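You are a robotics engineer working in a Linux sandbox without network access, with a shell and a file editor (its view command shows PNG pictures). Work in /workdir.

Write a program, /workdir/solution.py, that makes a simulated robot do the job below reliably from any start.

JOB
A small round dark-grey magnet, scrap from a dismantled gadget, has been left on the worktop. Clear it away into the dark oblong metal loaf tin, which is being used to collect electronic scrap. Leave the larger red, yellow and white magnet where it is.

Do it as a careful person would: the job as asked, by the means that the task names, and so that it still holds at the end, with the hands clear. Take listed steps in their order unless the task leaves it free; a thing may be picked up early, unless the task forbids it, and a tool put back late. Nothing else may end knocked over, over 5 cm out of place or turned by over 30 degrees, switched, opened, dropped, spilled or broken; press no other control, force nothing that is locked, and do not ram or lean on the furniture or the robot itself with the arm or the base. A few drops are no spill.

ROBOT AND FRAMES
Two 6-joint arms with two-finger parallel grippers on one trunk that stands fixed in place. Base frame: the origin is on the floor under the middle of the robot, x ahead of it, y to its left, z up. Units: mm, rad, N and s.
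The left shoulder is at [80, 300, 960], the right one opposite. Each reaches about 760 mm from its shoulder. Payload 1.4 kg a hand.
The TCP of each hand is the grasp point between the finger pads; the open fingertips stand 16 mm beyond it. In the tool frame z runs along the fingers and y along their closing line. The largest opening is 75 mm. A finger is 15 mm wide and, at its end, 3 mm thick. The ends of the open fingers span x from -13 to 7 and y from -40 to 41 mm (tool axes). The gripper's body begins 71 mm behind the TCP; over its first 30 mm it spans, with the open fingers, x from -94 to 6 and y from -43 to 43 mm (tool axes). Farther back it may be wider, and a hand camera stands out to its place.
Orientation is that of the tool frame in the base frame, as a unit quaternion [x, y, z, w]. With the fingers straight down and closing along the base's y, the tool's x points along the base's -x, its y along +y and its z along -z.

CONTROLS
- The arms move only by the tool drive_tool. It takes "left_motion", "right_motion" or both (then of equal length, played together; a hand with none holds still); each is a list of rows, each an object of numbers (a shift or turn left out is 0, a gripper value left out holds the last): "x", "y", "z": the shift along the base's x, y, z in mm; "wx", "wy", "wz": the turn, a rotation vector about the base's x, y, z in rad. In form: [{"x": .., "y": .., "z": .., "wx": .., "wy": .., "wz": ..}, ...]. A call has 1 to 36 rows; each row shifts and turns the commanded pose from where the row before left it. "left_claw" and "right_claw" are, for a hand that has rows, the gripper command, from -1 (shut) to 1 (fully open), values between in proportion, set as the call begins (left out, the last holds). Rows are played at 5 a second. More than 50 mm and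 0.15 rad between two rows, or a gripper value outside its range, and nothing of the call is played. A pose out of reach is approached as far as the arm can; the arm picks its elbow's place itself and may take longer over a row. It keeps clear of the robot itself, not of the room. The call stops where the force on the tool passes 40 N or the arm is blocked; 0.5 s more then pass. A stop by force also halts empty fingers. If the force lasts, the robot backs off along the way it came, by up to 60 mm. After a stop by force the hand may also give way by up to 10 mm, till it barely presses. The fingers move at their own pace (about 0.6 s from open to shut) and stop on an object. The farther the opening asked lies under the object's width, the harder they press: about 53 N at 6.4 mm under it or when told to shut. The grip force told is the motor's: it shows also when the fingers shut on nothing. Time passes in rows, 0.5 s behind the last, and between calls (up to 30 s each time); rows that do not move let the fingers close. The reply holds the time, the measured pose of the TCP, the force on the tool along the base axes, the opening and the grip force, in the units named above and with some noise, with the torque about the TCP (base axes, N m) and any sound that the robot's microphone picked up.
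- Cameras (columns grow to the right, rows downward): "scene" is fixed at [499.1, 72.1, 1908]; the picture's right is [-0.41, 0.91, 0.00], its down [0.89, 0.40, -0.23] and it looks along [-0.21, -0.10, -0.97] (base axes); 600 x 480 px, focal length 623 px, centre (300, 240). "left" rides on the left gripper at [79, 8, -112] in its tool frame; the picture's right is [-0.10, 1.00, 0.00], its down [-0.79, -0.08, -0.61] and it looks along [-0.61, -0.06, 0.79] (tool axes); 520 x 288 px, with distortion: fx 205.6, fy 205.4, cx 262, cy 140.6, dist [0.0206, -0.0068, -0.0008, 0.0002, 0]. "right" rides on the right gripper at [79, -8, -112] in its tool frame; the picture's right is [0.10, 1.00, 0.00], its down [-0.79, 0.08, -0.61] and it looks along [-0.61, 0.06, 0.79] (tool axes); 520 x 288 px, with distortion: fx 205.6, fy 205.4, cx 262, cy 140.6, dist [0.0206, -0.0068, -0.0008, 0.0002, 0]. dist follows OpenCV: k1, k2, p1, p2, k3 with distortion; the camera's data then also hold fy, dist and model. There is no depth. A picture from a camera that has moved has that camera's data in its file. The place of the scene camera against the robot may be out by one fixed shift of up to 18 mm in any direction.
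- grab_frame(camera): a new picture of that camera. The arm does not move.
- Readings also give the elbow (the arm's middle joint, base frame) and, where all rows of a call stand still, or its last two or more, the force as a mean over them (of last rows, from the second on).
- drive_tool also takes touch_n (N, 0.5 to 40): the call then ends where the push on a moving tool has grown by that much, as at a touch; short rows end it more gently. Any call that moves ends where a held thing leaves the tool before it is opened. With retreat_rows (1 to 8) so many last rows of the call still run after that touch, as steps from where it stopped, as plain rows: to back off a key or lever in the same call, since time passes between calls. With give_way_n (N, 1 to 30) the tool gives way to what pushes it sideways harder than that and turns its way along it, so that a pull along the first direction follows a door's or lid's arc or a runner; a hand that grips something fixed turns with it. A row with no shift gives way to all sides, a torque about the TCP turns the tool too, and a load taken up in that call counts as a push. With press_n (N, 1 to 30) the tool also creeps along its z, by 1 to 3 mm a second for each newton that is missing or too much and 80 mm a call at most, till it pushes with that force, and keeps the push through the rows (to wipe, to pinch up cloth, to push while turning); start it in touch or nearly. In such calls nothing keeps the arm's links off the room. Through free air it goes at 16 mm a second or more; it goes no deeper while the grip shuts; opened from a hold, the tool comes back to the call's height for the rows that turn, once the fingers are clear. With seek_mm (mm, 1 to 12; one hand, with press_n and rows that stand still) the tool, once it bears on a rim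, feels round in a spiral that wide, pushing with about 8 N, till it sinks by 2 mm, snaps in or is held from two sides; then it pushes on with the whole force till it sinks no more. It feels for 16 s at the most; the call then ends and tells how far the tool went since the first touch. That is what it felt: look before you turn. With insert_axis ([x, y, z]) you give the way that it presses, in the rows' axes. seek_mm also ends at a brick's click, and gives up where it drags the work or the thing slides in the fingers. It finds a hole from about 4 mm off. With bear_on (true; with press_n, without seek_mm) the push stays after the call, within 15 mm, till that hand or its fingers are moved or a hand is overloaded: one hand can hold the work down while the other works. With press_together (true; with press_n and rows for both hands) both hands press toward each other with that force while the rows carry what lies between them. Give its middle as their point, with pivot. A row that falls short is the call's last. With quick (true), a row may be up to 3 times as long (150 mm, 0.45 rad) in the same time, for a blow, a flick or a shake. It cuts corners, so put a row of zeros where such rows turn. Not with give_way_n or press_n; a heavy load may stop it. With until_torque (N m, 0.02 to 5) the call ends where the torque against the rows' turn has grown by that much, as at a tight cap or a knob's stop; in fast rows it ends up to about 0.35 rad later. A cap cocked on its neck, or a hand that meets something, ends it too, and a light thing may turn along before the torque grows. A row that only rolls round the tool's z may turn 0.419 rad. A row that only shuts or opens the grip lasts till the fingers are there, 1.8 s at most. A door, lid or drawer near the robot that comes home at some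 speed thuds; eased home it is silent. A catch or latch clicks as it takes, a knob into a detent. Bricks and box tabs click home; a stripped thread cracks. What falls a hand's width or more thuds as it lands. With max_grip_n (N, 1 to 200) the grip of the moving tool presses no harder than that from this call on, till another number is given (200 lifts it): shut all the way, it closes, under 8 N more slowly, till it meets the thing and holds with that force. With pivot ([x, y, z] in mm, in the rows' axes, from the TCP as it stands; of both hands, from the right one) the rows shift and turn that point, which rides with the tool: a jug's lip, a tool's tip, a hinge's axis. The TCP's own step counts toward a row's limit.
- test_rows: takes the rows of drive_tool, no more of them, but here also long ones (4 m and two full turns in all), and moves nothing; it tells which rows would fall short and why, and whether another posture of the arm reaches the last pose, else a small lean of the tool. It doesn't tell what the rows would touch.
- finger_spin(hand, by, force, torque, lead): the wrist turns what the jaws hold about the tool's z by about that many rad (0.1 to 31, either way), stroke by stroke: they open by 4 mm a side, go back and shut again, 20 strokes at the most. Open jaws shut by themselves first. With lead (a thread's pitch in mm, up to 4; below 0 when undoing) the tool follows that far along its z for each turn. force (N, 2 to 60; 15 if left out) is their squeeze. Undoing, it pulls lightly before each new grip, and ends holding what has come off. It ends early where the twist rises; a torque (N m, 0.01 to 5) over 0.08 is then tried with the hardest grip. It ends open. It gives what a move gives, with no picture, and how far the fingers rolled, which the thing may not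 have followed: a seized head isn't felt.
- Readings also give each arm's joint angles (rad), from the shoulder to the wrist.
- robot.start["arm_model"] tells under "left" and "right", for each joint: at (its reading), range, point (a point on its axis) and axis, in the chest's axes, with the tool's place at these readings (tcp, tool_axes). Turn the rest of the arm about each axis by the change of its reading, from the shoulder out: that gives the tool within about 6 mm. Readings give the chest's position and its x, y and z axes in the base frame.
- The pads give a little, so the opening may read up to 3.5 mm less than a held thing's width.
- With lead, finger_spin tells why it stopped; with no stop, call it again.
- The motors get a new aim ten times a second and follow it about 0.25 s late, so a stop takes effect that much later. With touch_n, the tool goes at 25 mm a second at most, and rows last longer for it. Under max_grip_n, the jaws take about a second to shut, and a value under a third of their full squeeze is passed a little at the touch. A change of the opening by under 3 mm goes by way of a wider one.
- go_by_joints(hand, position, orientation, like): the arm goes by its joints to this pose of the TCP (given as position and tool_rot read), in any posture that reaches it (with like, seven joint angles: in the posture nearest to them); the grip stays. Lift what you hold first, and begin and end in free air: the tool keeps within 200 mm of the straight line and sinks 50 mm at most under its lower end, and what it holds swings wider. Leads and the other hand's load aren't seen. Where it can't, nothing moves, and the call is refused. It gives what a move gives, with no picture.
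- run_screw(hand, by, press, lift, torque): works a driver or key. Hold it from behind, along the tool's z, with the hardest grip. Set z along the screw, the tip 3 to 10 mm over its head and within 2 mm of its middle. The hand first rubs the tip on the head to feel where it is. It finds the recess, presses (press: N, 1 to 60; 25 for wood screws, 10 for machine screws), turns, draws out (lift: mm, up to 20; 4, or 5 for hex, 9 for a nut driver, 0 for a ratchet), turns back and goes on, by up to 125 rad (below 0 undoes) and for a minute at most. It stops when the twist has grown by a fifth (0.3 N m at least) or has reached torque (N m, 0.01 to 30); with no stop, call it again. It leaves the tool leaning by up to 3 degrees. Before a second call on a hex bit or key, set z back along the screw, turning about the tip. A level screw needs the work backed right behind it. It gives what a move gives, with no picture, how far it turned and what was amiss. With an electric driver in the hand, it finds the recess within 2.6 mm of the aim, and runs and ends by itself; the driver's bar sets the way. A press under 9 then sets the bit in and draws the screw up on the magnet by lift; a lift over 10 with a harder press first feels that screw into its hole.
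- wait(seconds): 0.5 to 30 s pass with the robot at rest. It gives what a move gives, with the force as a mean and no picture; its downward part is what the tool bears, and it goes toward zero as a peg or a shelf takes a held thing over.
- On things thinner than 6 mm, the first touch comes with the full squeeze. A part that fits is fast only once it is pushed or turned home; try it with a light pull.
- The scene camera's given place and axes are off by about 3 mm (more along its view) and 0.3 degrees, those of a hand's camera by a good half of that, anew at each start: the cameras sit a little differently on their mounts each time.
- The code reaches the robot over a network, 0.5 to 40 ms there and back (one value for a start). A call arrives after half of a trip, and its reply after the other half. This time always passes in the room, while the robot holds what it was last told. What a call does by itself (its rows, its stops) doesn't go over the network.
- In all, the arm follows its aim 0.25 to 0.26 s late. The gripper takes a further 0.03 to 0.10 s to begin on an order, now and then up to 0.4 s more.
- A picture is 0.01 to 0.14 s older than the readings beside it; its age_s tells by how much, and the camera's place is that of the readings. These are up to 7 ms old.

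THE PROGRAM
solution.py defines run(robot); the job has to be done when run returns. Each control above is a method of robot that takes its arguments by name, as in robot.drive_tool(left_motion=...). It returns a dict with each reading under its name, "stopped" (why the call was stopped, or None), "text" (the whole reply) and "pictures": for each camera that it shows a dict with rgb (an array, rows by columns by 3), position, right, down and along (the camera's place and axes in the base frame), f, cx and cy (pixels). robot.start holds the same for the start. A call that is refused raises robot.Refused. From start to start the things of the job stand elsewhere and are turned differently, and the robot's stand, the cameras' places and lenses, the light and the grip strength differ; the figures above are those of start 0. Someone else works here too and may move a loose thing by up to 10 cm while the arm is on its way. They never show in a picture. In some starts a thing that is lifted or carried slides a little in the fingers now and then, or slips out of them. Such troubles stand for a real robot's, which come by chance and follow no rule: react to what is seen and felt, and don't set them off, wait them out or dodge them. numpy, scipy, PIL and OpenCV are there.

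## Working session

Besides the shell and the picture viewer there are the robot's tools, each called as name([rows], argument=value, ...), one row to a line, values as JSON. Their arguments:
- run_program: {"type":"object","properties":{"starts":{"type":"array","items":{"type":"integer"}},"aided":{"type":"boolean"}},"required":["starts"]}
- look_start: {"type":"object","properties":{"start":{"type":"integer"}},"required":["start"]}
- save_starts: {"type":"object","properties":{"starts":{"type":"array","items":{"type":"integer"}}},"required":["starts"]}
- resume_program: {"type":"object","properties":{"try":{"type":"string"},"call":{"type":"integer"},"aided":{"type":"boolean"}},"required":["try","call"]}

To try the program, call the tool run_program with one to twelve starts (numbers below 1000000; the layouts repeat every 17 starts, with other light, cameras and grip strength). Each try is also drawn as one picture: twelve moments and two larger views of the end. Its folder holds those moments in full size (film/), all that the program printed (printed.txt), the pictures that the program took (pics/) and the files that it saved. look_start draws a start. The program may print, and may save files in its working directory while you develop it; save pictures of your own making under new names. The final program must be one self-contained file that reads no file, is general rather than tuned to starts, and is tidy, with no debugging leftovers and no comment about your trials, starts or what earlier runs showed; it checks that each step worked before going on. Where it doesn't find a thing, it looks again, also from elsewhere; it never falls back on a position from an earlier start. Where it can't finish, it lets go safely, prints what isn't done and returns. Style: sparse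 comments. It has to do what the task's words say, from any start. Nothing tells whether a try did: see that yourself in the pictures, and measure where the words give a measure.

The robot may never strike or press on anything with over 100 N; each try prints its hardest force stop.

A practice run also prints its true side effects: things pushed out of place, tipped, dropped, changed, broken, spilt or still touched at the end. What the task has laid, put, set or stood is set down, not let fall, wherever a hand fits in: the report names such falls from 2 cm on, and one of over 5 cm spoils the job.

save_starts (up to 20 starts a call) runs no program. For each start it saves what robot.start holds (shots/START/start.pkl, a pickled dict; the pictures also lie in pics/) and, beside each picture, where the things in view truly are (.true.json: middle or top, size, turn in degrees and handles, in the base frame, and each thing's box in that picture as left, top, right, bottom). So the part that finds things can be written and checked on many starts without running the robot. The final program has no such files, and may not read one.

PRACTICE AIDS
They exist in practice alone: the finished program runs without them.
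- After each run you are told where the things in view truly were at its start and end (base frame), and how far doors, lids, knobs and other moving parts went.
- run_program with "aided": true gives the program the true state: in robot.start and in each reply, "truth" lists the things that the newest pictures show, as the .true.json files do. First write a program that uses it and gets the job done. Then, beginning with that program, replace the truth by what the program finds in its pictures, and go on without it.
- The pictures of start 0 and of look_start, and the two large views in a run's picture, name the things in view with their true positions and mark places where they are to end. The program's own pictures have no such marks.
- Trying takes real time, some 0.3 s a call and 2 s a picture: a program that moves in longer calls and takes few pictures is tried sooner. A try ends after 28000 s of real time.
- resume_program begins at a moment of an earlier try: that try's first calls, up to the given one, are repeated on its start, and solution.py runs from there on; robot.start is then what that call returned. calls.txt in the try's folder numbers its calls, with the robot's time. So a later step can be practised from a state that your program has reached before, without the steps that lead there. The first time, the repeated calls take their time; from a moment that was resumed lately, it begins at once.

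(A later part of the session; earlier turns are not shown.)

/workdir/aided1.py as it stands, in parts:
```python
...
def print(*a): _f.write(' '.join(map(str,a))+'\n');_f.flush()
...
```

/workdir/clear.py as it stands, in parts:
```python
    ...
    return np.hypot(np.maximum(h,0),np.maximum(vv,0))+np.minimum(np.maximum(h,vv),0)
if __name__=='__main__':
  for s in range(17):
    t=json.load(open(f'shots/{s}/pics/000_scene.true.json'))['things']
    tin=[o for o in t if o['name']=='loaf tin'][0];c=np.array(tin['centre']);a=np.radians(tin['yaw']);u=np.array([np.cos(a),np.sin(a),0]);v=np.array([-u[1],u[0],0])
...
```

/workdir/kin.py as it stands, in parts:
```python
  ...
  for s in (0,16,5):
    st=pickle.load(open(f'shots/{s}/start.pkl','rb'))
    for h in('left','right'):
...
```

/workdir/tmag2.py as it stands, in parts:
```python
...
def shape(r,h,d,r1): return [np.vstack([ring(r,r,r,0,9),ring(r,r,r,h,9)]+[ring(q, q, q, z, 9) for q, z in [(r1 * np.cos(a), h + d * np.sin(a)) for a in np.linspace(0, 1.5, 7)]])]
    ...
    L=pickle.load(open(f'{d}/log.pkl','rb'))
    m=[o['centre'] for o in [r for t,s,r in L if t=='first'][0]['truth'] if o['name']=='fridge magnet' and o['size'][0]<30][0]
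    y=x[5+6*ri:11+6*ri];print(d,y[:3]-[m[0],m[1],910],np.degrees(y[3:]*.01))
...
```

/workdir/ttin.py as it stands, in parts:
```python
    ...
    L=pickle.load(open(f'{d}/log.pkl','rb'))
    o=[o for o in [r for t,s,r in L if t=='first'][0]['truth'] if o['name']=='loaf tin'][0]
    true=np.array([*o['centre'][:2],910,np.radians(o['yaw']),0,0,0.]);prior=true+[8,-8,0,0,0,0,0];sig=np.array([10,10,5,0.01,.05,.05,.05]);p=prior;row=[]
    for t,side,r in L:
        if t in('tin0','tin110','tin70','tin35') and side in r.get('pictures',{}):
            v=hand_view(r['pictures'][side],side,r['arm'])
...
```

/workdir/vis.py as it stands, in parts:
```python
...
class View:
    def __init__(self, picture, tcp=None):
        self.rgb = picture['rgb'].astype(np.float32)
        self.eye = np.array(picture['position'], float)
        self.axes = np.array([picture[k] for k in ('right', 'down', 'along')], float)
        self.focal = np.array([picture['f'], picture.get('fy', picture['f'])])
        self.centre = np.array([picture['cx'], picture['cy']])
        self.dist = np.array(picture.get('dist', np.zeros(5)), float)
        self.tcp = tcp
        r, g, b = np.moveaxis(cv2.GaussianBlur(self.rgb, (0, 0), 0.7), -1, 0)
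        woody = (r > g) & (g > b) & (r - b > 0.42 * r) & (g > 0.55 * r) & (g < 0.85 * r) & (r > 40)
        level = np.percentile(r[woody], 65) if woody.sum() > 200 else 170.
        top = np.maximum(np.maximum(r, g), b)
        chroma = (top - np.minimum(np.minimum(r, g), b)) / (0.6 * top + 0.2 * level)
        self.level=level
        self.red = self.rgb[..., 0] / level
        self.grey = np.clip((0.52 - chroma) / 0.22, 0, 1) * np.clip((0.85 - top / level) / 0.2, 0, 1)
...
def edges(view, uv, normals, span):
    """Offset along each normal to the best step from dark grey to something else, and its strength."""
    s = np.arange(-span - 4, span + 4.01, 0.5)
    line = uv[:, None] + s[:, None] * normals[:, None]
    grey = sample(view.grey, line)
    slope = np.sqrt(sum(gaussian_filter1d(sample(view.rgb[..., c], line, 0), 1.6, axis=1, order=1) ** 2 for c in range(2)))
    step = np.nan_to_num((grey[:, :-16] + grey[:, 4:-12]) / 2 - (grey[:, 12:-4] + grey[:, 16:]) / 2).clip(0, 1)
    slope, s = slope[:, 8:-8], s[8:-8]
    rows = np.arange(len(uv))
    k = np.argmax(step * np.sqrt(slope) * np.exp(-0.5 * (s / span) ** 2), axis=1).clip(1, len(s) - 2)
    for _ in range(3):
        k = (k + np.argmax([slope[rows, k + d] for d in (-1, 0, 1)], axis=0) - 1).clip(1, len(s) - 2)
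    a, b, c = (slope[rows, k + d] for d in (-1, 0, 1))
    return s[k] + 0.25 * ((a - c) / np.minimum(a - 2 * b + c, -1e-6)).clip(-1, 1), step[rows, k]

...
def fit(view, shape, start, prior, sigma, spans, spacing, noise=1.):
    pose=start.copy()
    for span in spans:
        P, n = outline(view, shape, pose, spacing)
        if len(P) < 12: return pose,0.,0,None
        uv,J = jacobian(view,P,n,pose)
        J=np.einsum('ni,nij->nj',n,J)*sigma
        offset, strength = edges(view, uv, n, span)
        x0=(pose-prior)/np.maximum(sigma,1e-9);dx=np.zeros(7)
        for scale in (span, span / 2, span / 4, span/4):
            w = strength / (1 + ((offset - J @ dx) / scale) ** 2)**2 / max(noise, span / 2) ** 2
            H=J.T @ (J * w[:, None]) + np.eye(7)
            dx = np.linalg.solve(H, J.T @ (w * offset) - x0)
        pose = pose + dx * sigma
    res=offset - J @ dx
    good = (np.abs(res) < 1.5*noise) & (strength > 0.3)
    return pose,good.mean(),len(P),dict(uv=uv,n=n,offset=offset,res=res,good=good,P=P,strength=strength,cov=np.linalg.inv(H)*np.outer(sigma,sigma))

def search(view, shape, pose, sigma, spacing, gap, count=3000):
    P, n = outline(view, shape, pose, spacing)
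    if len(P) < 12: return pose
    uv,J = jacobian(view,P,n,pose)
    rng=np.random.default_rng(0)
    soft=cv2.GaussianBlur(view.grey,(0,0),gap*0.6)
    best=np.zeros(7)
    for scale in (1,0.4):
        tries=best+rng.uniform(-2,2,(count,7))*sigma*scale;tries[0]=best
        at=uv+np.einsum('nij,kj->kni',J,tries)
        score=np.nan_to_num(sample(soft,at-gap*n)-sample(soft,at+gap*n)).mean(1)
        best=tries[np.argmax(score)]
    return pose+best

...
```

View /workdir/m0.png

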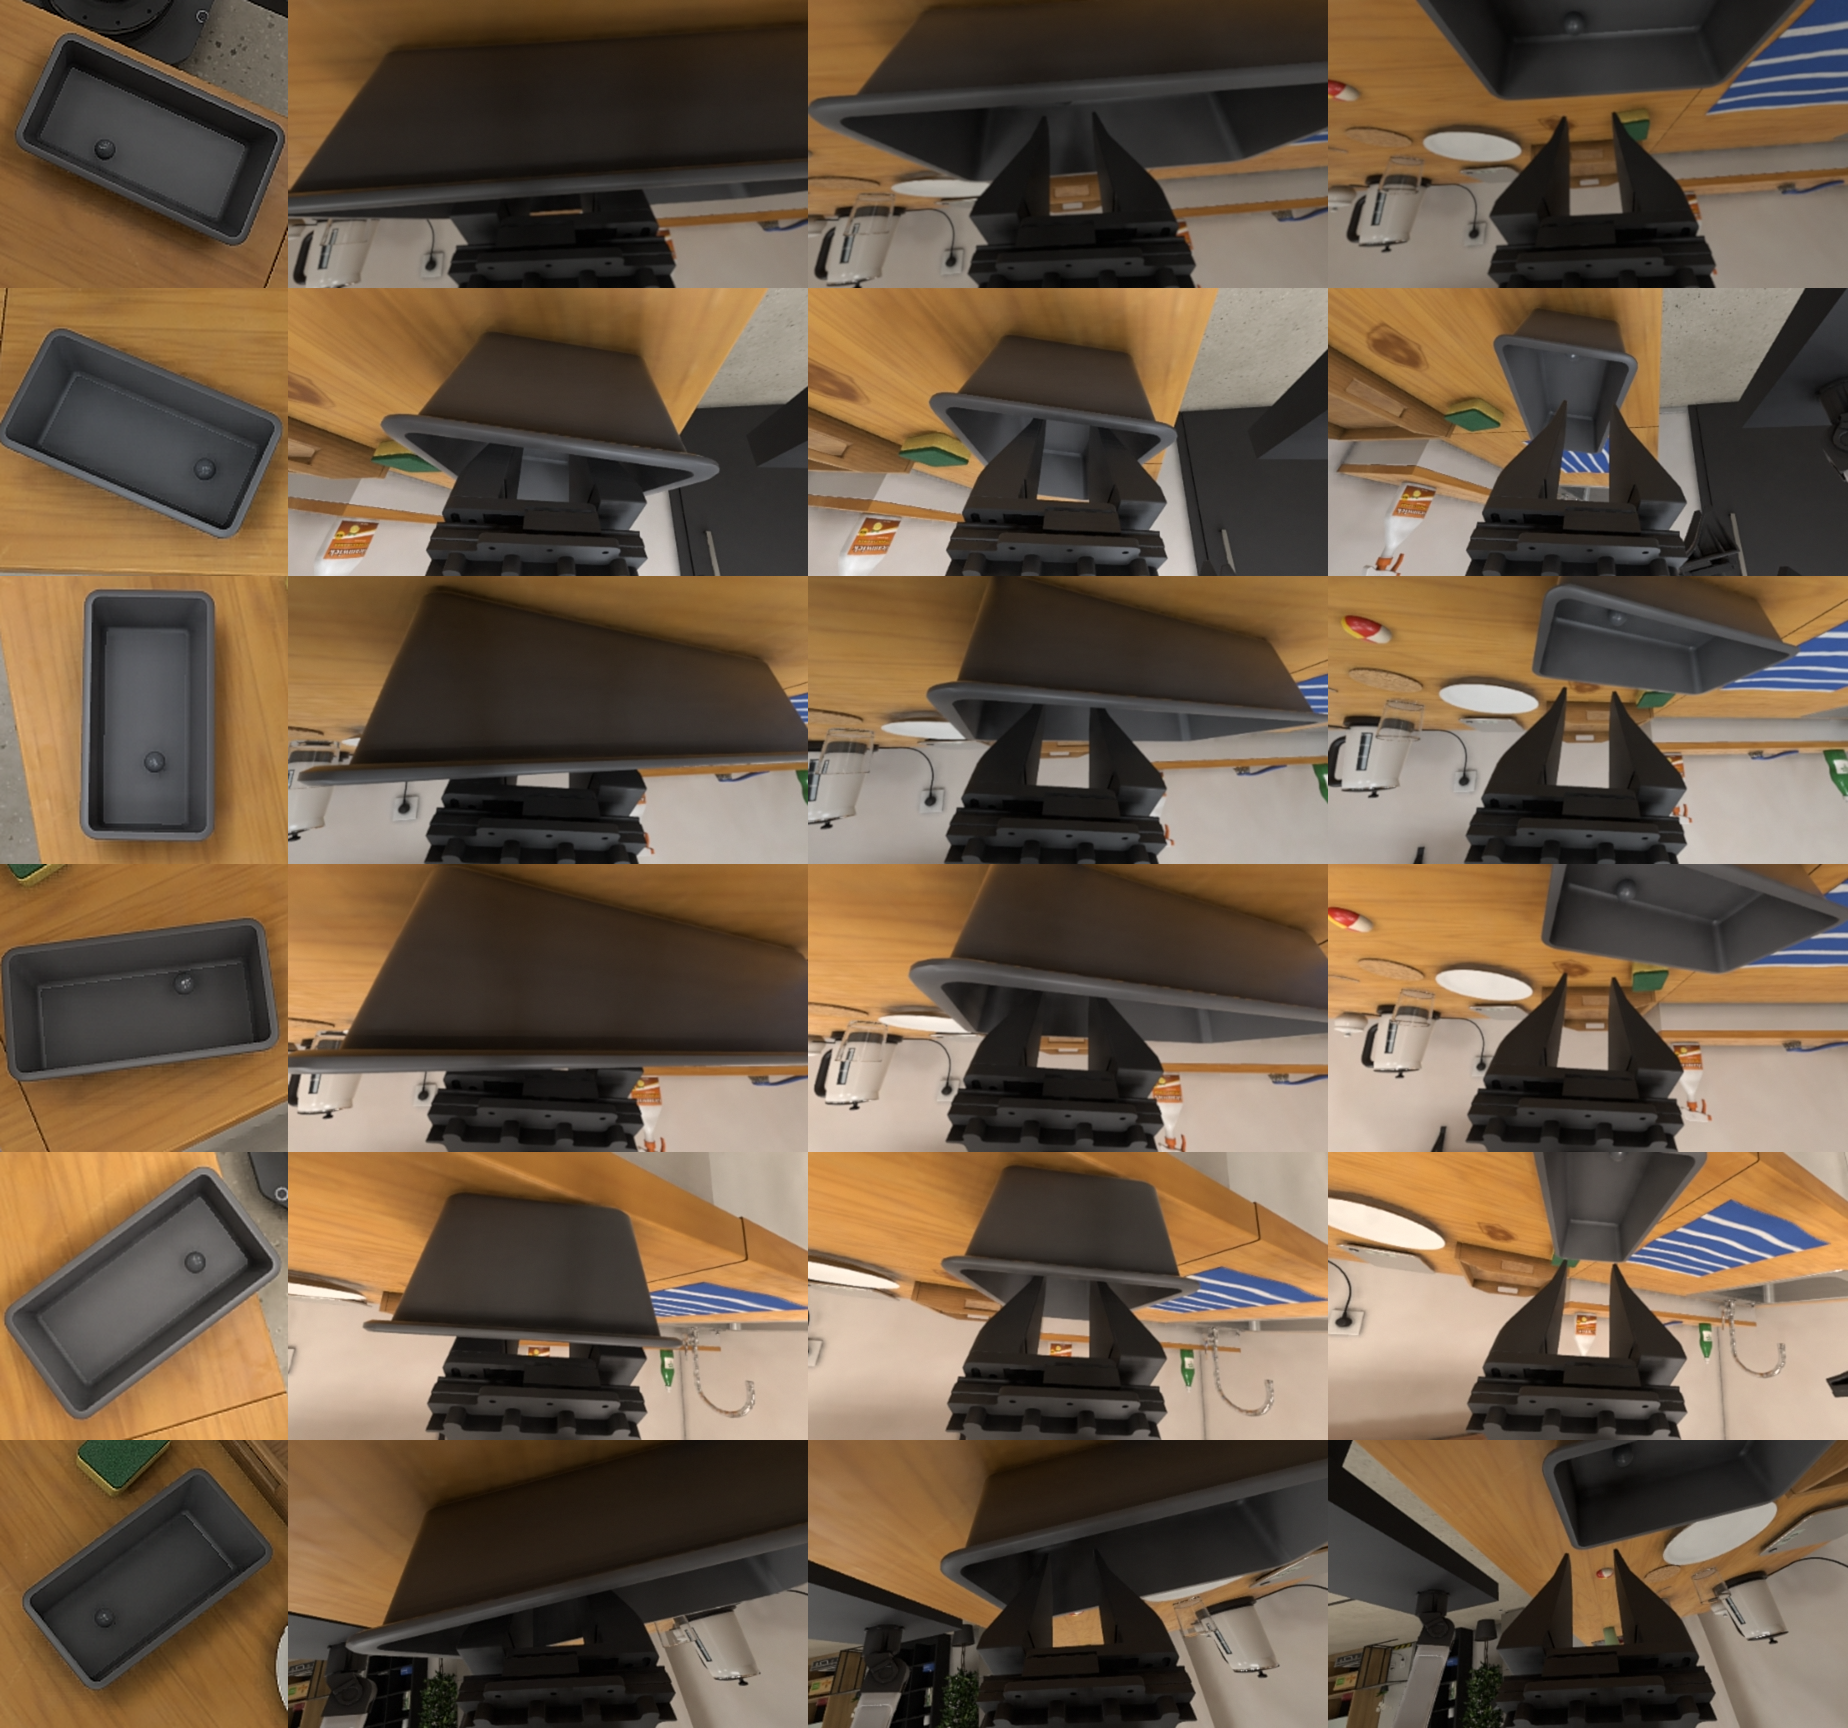

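```bash
mkdir -p /workdir/src && cd /workdir && cat > src/a_head.py <<'EOF'
"""Clears the small grey magnet from the worktop into the loaf tin.

The scene camera finds the things, a hand's camera guides the last stretch, and the
heights are settled by touch. Lengths are in mm, angles in rad.
"""
from types import SimpleNamespace

import cv2
import numpy as np
from scipy.ndimage import distance_transform_edt, gaussian_filter1d, map_coordinates
from scipy.spatial.transform import Rotation as Rot

UP = np.array([0., 0., 1.])
SIGN = {'left': 1, 'right': -1}
WORKTOP = 910.
TIN_HEIGHT = 70.
TIN_FLOOR = 4.
CLUTTER_HEIGHT = 25.
CELL = 2.
GRID = np.stack(np.meshgrid(np.arange(150, 900, CELL), np.arange(-600, 600, CELL), indexing='ij'), -1)


class Setback(Exception):
    """A step did not work out."""


EOF
cat > src/b_shapes.py <<'EOF'
# Shapes. A pose is x, y, z of a thing's foot, its yaw, and the error of the hand's read orientation.

def ring(half_length, half_width, corner, z, n=6):
    a = (np.arange(4)[:, None] + np.linspace(0, 1, n)).ravel() * np.pi / 2
    sx, sy = np.repeat([1, -1, -1, 1], n), np.repeat([1, 1, -1, -1], n)
    return np.stack([sx * (half_length - corner) + corner * np.cos(a),
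                     sy * (half_width - corner) + corner * np.sin(a), np.full_like(a, z)], -1)


def disc(radius, z):
    return ring(radius, radius, radius, z, 9)


MAGNET = [np.vstack([disc(10.5, 0), disc(10.5, 6)]
                    + [disc(10.3 * np.cos(a), 6 + 8 * np.sin(a)) for a in np.linspace(0.25, 1.5, 6)])]
TIN = [np.vstack([ring(121 + out, 61 + out, 12 + out, z) for out, z in ((0, 62), (3, 63), (4, 66), (3, 69), (0, 70))]),
       np.vstack([ring(106, 46, 8, 0), ring(119, 59, 10, 64)])]


def pose_at(xy, yaw=0., z=WORKTOP):
    return np.array([xy[0], xy[1], z, yaw, 0, 0, 0], float)


def placed(points, pose):
    return points @ Rot.from_rotvec(UP * pose[3]).as_matrix().T + pose[:3]


def beyond_rim(xy, tin):
    """Level distance from the tin's outer edge, below zero inside."""
    d, c, s = xy - tin[:2], np.cos(tin[3]), np.sin(tin[3])
    a = np.abs(d[..., 0] * c + d[..., 1] * s) - 110
    b = np.abs(d[..., 1] * c - d[..., 0] * s) - 50
    return np.hypot(a.clip(0), b.clip(0)) + np.minimum(np.maximum(a, b), 0) - 15


def tin_gap(points, tin):
    """Distance from the tin's walls."""
    r, z = beyond_rim(points[..., :2], tin), points[..., 2] - tin[2]
    side = np.maximum(-21 + 13 * (z / TIN_HEIGHT).clip(0, 1) - r, r)
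    above = z - TIN_HEIGHT
    return np.hypot(side.clip(0), above.clip(0)) + np.minimum(np.maximum(side, above), 0)


EOF
cat > src/c_view.py <<'EOF'
# Pictures

def sample(image, uv, outside=np.nan):
    return map_coordinates(image, [uv[..., 1], uv[..., 0]], order=1, cval=outside)


def ramp(value, low, high):
    return ((value - low) / (high - low)).clip(0, 1)


class View:
    """A picture with maps of its wood, its dark grey and what the robot leaves free."""

    def __init__(self, picture, arms, carrier=None):
        self.rgb = picture['rgb'].astype(np.float32)
        self.eye = np.array(picture['position'], float)
        self.axes = np.array([picture[k] for k in ('right', 'down', 'along')], float)
        self.focal = np.array([picture['f'], picture.get('fy', picture['f'])])
        self.centre = np.array([picture['cx'], picture['cy']])
        self.k1, self.k2 = picture.get('dist', (0, 0))[:2]
        self.pivot = self.eye if carrier is None else carrier.p

        r, g, b = np.moveaxis(cv2.GaussianBlur(self.rgb, (0, 0), 0.7) + 1, -1, 0)
        woody = (b < 0.58 * r) & (g > 0.55 * r) & (g < 0.85 * r) & (r > 40)
        level = np.percentile(r[woody], 65) if woody.sum() > 200 else 170.
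        top = np.maximum(np.maximum(r, g), b)
        chroma = (top - np.minimum(np.minimum(r, g), b)) / (0.6 * top + 0.2 * level)
        self.grey = ramp(chroma, 0.52, 0.3) * ramp(top / level, 0.85, 0.65)
        self.wood = ramp(b / r, 0.68, 0.52) * ramp(g / r, 0.4, 0.5) * ramp(g / r, 0.92, 0.84) * ramp(r / level, 0.15, 0.3)

        self.free = np.zeros_like(self.grey)
        self.free[4:-4, 4:-4] = 1
        for arm in arms:
            for part in arm.fingers() if arm is carrier else arm.links():
                self.free[self.covered(part, 2)] = 0

    def local(self, points, tilt=(0, 0, 0)):
        points = self.pivot + (points - self.pivot) @ Rot.from_rotvec(tilt).as_matrix()
        return (points - self.eye) @ self.axes.T

    def project(self, points, tilt=(0, 0, 0)):
        q = self.local(points, tilt)
        xy = q[..., :2] / np.maximum(q[..., 2:], 1.)
        r2 = np.minimum((xy * xy).sum(-1, keepdims=True), 2.5)
        return xy * (1 + self.k1 * r2 + self.k2 * r2 * r2) * self.focal + self.centre

    def pixels(self, points, pose):
        return self.project(placed(points, pose), pose[4:])

    def covered(self, points, margin):
        """Mask of the points' convex hull."""
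        mask = np.zeros(self.grey.shape, np.uint8)
        points = points[self.local(points)[:, 2] > 15]
        if len(points) > 2:
            hull = cv2.convexHull(self.project(points).round().astype(np.int32))
            cv2.fillConvexPoly(mask, hull, 1)
            cv2.polylines(mask, [hull], True, 1, 2 * margin)
        return mask > 0

    def from_above(self, image, z):
        """The image laid on GRID at this height."""
        points = np.dstack([GRID, np.full(GRID.shape[:2], z)])
        return sample(image.astype(np.float32), self.project(points), 0) * (self.local(points)[..., 2] > 30)


def outline(view, shape, pose, spacing):
    """Points on the shape's visible outline and their outward normals in the picture."""
    hulls, pieces = [], []
    for part in shape:
        part = np.vstack([part + t * (np.roll(part, 1, 0) - part) for t in (0, 0.25, 0.5, 0.75)])
        q = view.local(placed(part, pose), pose[4:])
        part, q = part[q[:, 2] > 15], q[q[:, 2] > 15]
        if len(q) < 10:
            continue
        flat = (q[:, :2] / q[:, 2:] * view.focal).astype(np.float32)
        i = cv2.convexHull(flat, returnPoints=False)[:, 0]
        j = np.roll(i, -1)
        edge = flat[j] - flat[i]
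        length = np.linalg.norm(edge, axis=1) + 1e-6
        ends = np.cumsum(length)
        s = np.arange(0, ends[-1], spacing)
        k = np.searchsorted(ends, s, side='right').clip(0, len(i) - 1)
        t = (1 - (ends[k] - s) / length[k])[:, None]
        w = t * q[i[k], 2:] / (t * q[i[k], 2:] + (1 - t) * q[j[k], 2:])
        hulls.append(flat[i])
        pieces.append((part[i[k]] * (1 - w) + part[j[k]] * w, edge[k, ::-1] * [1, -1] / length[k, None],
                       flat[i[k]] + t * edge[k]))
    points, normals = [np.zeros((0, 3))], [np.zeros((0, 2))]
    for k, (piece, normal, flat) in enumerate(pieces):
        keep = sample(view.free, view.pixels(piece, pose), 0) > 0.5
        for hull in hulls[:k] + hulls[k + 1:]:
            keep[keep] = [cv2.pointPolygonTest(hull, uv, False) < 0 for uv in flat[keep].tolist()]
        points.append(piece[keep])
        normals.append(normal[keep])
    return np.vstack(points), np.vstack(normals)


def edges(view, uv, normals, span):
    """Offset along each normal to the best step from dark grey to something else, and its strength."""
    s = np.arange(-span - 4, span + 4.01, 0.5)
    line = uv[:, None] + s[:, None] * normals[:, None]
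    grey = sample(view.grey, line)
    step = np.nan_to_num(grey[:, :-16] + grey[:, 4:-12] - grey[:, 12:-4] - grey[:, 16:]).clip(0) / 2
    slope = np.hypot(*(gaussian_filter1d(sample(view.rgb[..., c], line, 0), 1.6, axis=1, order=1) for c in (0, 1)))
    slope, s, rows = slope[:, 8:-8], s[8:-8], np.arange(len(uv))
    k = np.argmax(step * np.sqrt(slope) * np.exp(-0.5 * (s / span) ** 2), axis=1).clip(1, len(s) - 2)
    for _ in range(3):
        k = (k - 1 + np.argmax([slope[rows, k + d] for d in (-1, 0, 1)], axis=0)).clip(1, len(s) - 2)
    a, b, c = (slope[rows, k + d] for d in (-1, 0, 1))
    return s[k] + 0.25 * ((a - c) / np.minimum(a - 2 * b + c, -1e-6)).clip(-1, 1), step[rows, k]


class Track:
    """A thing's pose and its covariance, refined by fitting its outline to pictures."""

    def __init__(self, shape, pose, sigma):
        self.shape, self.pose, self.cov = shape, pose.copy(), np.diag(np.square(sigma) + 1e-10)
        self.spacing, self.gap, self.spans = (4, 6, (10, 6, 4, 3)) if shape is TIN else (1.5, 3, (5, 3, 2, 2))

    def loosen(self, shift, turn):
        self.cov = self.cov + np.diag(np.square([shift] * 3 + [0] + [turn] * 3))

    def linearised(self, view, pose, root):
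        points, normals = outline(view, self.shape, pose, self.spacing)
        uv = view.pixels(points, pose)
        return uv, normals, np.stack([(view.pixels(points, pose + 0.01 * d) - uv) * 100 for d in root.T], -1)

    def search(self, view, root):
        uv, normals, slopes = self.linearised(view, self.pose, root)
        best = np.zeros(7)
        if len(uv) < 12:
            return best
        soft = cv2.GaussianBlur(view.grey, (0, 0), 0.6 * self.gap)
        rng = np.random.default_rng(0)
        for scale in (2, 0.8, 0.3):
            tries = best + scale * np.vstack([np.zeros(7), rng.uniform(-1, 1, (2500, 7))])
            at = uv + np.einsum('nij,kj->kni', slopes, tries)
            contrast = np.nan_to_num(sample(soft, at - self.gap * normals) - sample(soft, at + self.gap * normals))
            best = tries[np.argmax(contrast.mean(1) - 0.003 * (tries ** 2).sum(1))]
        return best

    def update(self, view, needed=0.5):
        """Takes the picture in if that share of the outline is found in it."""
        root = np.linalg.cholesky(self.cov)
        x = self.search(view, root)
        for span in self.spans:
            uv, normals, slopes = self.linearised(view, self.pose + root @ x, root)
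            if len(uv) < 12:
                return False
            slopes = np.einsum('ni,nij->nj', normals, slopes)
            offset, strength = edges(view, uv, normals, span)
            dx = np.zeros(7)
            for scale in (span, span / 2, span / 4, span / 4):
                weight = strength / (1 + ((offset - slopes @ dx) / scale) ** 2) ** 2 / (span / 2) ** 2
                information = slopes.T @ (slopes * weight[:, None]) + np.eye(7)
                dx = np.linalg.solve(information, slopes.T @ (weight * offset) - x)
            x = x + dx
        self.share = np.mean((np.abs(offset - slopes @ dx) < span / 2) & (strength > 0.3))
        if self.share < needed or np.linalg.norm(x) > 7:
            return False
        self.pose = self.pose + root @ x
        self.cov = root @ np.linalg.inv(information) @ root.T
        return True


EOF
cat > src/d_find.py <<'EOF'
# Finding things

def mean_over(image, mask):
    return cv2.filter2D(image, -1, (mask / mask.sum()).astype(np.float32), borderType=cv2.BORDER_CONSTANT)


def patch(half, step):
    s = np.arange(-half, half + 1, step)
    return np.stack(np.meshgrid(s, s, indexing='ij'), -1)


def peak(score):
    return np.unravel_index(np.argmax(score), score.shape)


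def opened(mask, size):
    return cv2.morphologyEx(mask.astype(np.uint8), cv2.MORPH_OPEN, np.ones((size, size), np.uint8)) > 0


def find_tin(view, sigma):
    """The pose of a grey oblong of the tin's size with wood round it, or None."""
    grey, wood = (view.from_above(m * view.free, WORKTOP + TIN_HEIGHT)[::2, ::2] for m in (view.grey, view.wood))
    guesses = []
    for yaw in np.radians(np.arange(0, 180, 5)):
        d = beyond_rim(patch(160, 2 * CELL), pose_at((0, 0), yaw))
        score = mean_over(grey - 2 * wood, d < -4) + mean_over(wood - grey, (d > 4) & (d < 24))
        guesses.append((score.max(), pose_at(GRID[::2, ::2][peak(score)], yaw)))
    score, pose = max(guesses, key=lambda guess: guess[0])
    track = Track(TIN, pose, sigma)
    return track.pose if score > 0.8 and track.update(view) else None


def find_magnet(view, tin, sigma):
    """The pose of a small grey disc on the wood, or None."""
    free = view.free * ~view.covered(placed(np.vstack(TIN), tin), 1)
    grey, wood = (view.from_above(m * free, WORKTOP + 7) for m in (view.grey, view.wood))
    r = np.linalg.norm(patch(26, CELL), axis=-1)
    score = mean_over(grey - wood, r < 9) + mean_over(wood - 2 * grey, (r > 16) & (r < 26))
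    score[mean_over(grey, r < 9) < 0.4] = 0
    for _ in range(4):
        if score.max() < 0.9:
            break
        xy = GRID[peak(score)]
        track = Track(MAGNET, pose_at(xy), sigma)
        if track.update(view):
            return track.pose
        score[np.linalg.norm(GRID - xy, axis=-1) < 30] = 0
    return None


def round_thing_in(view, tin):
    """Whether a round edge of the magnet's size shows on the tin's floor."""
    light = view.from_above(np.log(view.rgb.mean(-1) + 10), WORKTOP + TIN_FLOOR + 6)
    slope = np.gradient(cv2.GaussianBlur(light, (0, 0), 0.6))
    xy = patch(16, CELL)
    r = np.linalg.norm(xy, axis=-1)
    sectors = []
    for a in np.arange(8) * np.pi / 4:
        sector = (r > 7) & (r < 14) & (xy @ [np.cos(a), np.sin(a)] > 0.9 * r)
        radial, across = slope[0] * np.cos(a) + slope[1] * np.sin(a), slope[1] * np.cos(a) - slope[0] * np.sin(a)
        sectors.append(mean_over((np.abs(radial) - np.abs(across)).astype(np.float32), sector))
    seen = view.from_above(view.free * view.covered(placed(ring(113, 53, 8, TIN_HEIGHT), tin), 1), WORKTOP + 10) > 0.9
    return np.sort(sectors, axis=0)[1][seen & (beyond_rim(GRID, tin) < -26)].max(initial=0)


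class Survey:
    """Where the tin, the magnet, the worktop's edge and other things are."""

    def __init__(self, view, tin, magnet):
        self.view, self.tin, self.magnet = view, tin, magnet
        known = view.free * ~view.covered(placed(np.vstack(TIN), tin), 4)
        wood, known = view.from_above(view.wood, WORKTOP) > 0.5, view.from_above(known, WORKTOP) > 0.9
        top = np.zeros(wood.shape, np.uint8)
        cv2.fillConvexPoly(top, cv2.convexHull(cv2.findNonZero(opened(wood, 9).astype(np.uint8))), 1)
        self.inset = CELL * distance_transform_edt(top)
        self.things = opened(known & ~wood & (self.inset > 10), 4)
        if magnet is not None:
            self.things &= np.linalg.norm(GRID - magnet[:2], axis=-1) > 22
        self.bare = CELL * distance_transform_edt(~self.things)
        self.steady = (view.from_above(view.free * (view.wood < 0.1), WORKTOP) > 0.9) & (self.inset > 10)
        if magnet is not None:
            self.steady &= np.linalg.norm(GRID - magnet[:2], axis=-1) > 22

    @staticmethod
    def at(field, points):
        return map_coordinates(field, np.moveaxis((points[..., :2] - GRID[0, 0]) / CELL, -1, 0), order=1, mode='nearest')

    def gap(self, points):
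        above = (points[..., 2] - WORKTOP - CLUTTER_HEIGHT).clip(0)
        return np.minimum(tin_gap(points, self.tin), np.hypot(self.at(self.bare, points), above) + 6)

    def changed(self, view):
        """Whether wood shows where a thing stood."""
        return opened(self.steady & (view.from_above(view.wood, WORKTOP) > 0.8), 2).sum() * CELL ** 2


EOF
cat > src/f_arm.py <<'EOF'
class Arm:
    def __init__(self, robot, side):
        self.robot, self.side = robot, side
        self.read(robot.start)

    def read(self, reply):
        self.p = np.array(reply[self.side + '_position'], float)
        self.R = Rot.from_quat(reply[self.side + '_tool_rot']).as_matrix()
        self.elbow = np.array(reply[self.side + '_elbow'], float)
        self.width = reply[self.side + '_gripper_width']

    def fingers(self):
        """Convex parts of the gripper, as its own camera sees them."""
        finger = np.array([(7, -2, 18), (7, 5, 18), (-13, -2, 18), (14, 30, -48), (14, -1, -48),
                           (-90, -1, -40), (-90, 30, -40), (14, 30, -62)]) + [0, self.width / 2, 0]
        palm = np.array([(x, y, z) for x in (14, -90) for y in (-50, 50) for z in (-50, -95)])
        return [part @ self.R.T + self.p for part in (finger, finger * [1, -1, 1], palm)]

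    def links(self):
        """Convex parts that amply enclose the whole arm."""
        tip, palm, wrist, camera = self.p + np.array([(0, 0, 0), (-40, 0, -70), (-44, 0, -166), (86, 0, -121)]) @ self.R.T
        ball = np.vstack([disc(np.cos(a), np.sin(a)) for a in np.linspace(-1.2, 1.2, 5)])
        pairs = [(tip, 30 + self.width / 2, palm, 90), (palm, 90, wrist, 90), (wrist, 40, camera, 45),
                 (wrist, 90, self.elbow, 80), (self.elbow, 80, shoulder(self.side), 80)]
        return [np.vstack([a + ra * ball, b + rb * ball]) for a, ra, b, rb in pairs]
EOF
cat > tscene.py <<'EOF'
import pickle,json,glob,sys,time
exec(''.join(open(f'src/{n}.py').read() for n in ('a_head','b_shapes','c_view','d_find','f_arm')))
def shoulder(side): return np.array([60, 300 * SIGN[side], 960.])
np.set_printoptions(precision=1,suppress=True,linewidth=200)
ims=[]
def one(name,pic,reply,truth):
    arms=[Arm(SimpleNamespace(start=reply),s) for s in SIGN]
    t0=time.time();v=View(pic,arms)
    tin=find_tin(v,[5,5,0,.05,0,0,0])
    if tin is None: print(name,'NO TIN');return
    mag=find_magnet(v,tin,[3,3,0,0,0,0,0]);sv=Survey(v,tin,mag)
    m=[o for o in truth if o['name']=='fridge magnet' and o['size'][0]<30][0]['centre'];t=[o for o in truth if o['name']=='loaf tin'][0]
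    et=tin[:2]-t['centre'][:2]
    print(name,'tin',et,round((np.degrees(tin[3])-t['yaw']+90)%180-90,1),'mag',None if mag is None else (mag[:2]-m[:2],mag[:2]-m[:2]-et),'round %.4f'%round_thing_in(v,tin),round(time.time()-t0,2))
    im=np.dstack([v.from_above(v.rgb[...,c],910) for c in(2,1,0)]).astype(np.uint8)
    im[v.from_above(v.free,910)<.5]//=2;im[sv.things,2]=255;im[(sv.inset>0)&(sv.inset<5)]=(0,255,0)
    ims.append(im[::-1,::-1][::1,::1])
    return sv
if __name__=='__main__':
    for d in sorted(glob.glob('shots/*'),key=lambda d:int(d[6:])):
        if int(d[6:])<int(sys.argv[1]): continue
        s=pickle.load(open(d+'/start.pkl','rb'));one(d,s['pictures']['scene'],s,json.load(open(d+'/pics/000_scene.true.json'))['things'])
    while len(ims)%3: ims.append(ims[0]*0)
    cv2.imwrite('m0.png',np.vstack([np.hstack(ims[i:i+3]) for i in range(0,len(ims),3)]))
    for d in ['003_start0','003_start1','004_start2','004_start3','004_start5','004_start8']:
        L=pickle.load(open(f'runs/{d}/log.pkl','rb'));sv=None
        for t,s,r in L:
            if 'scene' in r.get('pictures',{}):
                last=r['arm']
                if t in('first','end'):
                    k=one(d+t,r['pictures']['scene'],last,r['truth']);sv=sv or k
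                print('   changed',t,sv.changed(View(r['pictures']['scene'],[])))
EOF
python3 tscene.py 0
```

```text
shots/0 tin [-6.  -0.9] -0.4 mag (array([-6. ,  1.1]), array([0.1, 1.9])) round 0.0011 2.81
shots/1 tin [-6.   0.5] 0.4 mag (array([-8. ,  4.3]), array([-2. ,  3.9])) round 0.0010 1.97
shots/2 tin [1.6 1.7] 0.6 mag (array([1.3, 2.9]), array([-0.3,  1.1])) round 0.0007 2.41
shots/3 tin [3.6 2.4] 0.5 mag (array([3.3, 4.2]), array([-0.3,  1.8])) round 0.0020 3.27
shots/4 tin [-14.4  -8.8] 0.1 mag (array([-14.3,  -3.9]), array([0.1, 4.9])) round 0.0009 2.98
shots/5 tin [-0.6 -7.1] 0.4 mag (array([-0.4, -4.5]), array([0.2, 2.5])) round 0.0004 3.09
shots/6 tin [-4.  -4.1] 0.5 mag (array([-2.8, -2.7]), array([1.2, 1.3])) round 0.0010 3.13
shots/7 tin [-4.6 -2.8] -0.4 mag (array([-4.6, -1.8]), array([0.1, 1. ])) round 0.0022 2.98
shots/8 tin [-3.1  1.7] 0.2 mag (array([-1.8,  2.6]), array([1.3, 0.9])) round 0.0027 3.02
shots/9 tin [-7.3 -6.7] 0.3 mag (array([-8.4, -4.5]), array([-1.1,  2.2])) round 0.0027 3.14
shots/10 tin [-3.6 -1. ] 0.1 mag (array([-4.4,  1.7]), array([-0.8,  2.7])) round 0.0041 2.86
shots/11 tin [-0.6 -2.8] 0.5 mag (array([-0.3, -0.7]), array([0.4, 2.1])) round 0.0019 3.14
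shots/12 tin [ 0.3 -7.2] -0.1 mag (array([-0.6, -5.9]), array([-0.9,  1.3])) round 0.0039 3.15
shots/13 tin [-0.  -0.6] -0.3 mag (array([-1.1,  0.1]), array([-1.1,  0.8])) round 0.0009 3.01
shots/14 tin [-2.2 -0.1] 0.3 mag (array([-4. ,  1.5]), array([-1.8,  1.5])) round 0.0010 3.12
shots/15 tin [-2.2 -4.5] 0.1 mag (array([-3.8, -2.4]), array([-1.6,  2.1])) round 0.0036 2.36
shots/16 tin [-6.7  3.7] -0.8 mag (array([-9.1,  4.2]), array([-2.4,  0.5])) round 0.0016 2.68
003_start0first tin [-5.8 -2.3] -0.3 mag (array([-6. ,  1.1]), array([-0.1,  3.3])) round 0.0006 2.21
   changed first 0.0
   changed mag0 0.0
   changed tin0 0.0
   changed tin15 0.0
003_start0end tin [-6.1 -2.2] -0.3 mag None round 0.0591 2.91
   changed end 0.0
003_start1first tin [-6.   0.3] 0.3 mag (array([-8. ,  4.3]), array([-2.,  4.])) round 0.0012 2.82
   changed first 0.0
   changed mag0 0.0
   changed tin0 0.0
   changed tin15 0.0
003_start1end tin [-6.   0.2] -0.7 mag None round 0.0410 2.66
   changed end 0.0
004_start2first tin [1.6 1.8] 0.6 mag (array([1.4, 2.8]), array([-0.2,  1.1])) round 0.0006 2.21
   changed first 0.0
   changed mag0 0.0
   changed tin0 0.0
   changed tin15 0.0
004_start2end tin [1.6 1.8] 0.6 mag None round 0.0502 2.86
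   changed end 0.0
004_start3first tin [3.5 1.8] 0.3 mag (array([3.3, 4.2]), array([-0.2,  2.5])) round 0.0005 3.03
   changed first 0.0
   changed mag0 0.0
   changed tin0 0.0
   changed tin15 0.0
004_start3end tin [3.3 1.9] -0.1 mag None round 0.0362 2.94
   changed end 0.0
004_start5first tin [-0.6 -7.1] 0.4 mag (array([-0.4, -4.6]), array([0.2, 2.5])) round 0.0004 2.94
   changed first 0.0
   changed mag0 0.0
   changed tin0 0.0
   changed tin15 0.0
004_start5end tin [-0.7 -7.1] 0.4 mag None round 0.0786 2.68
   changed end 0.0
004_start8first tin [-3.1  1.7] 0.1 mag (array([-1.8,  2.6]), array([1.3, 0.9])) round 0.0028 2.89
   changed first 0.0
   changed mag0 0.0
   changed tin0 0.0
   changed tin15 0.0
004_start8end tin [-3.1  1.7] 0.1 mag None round 0.0235 2.87
   changed end 0.0
```

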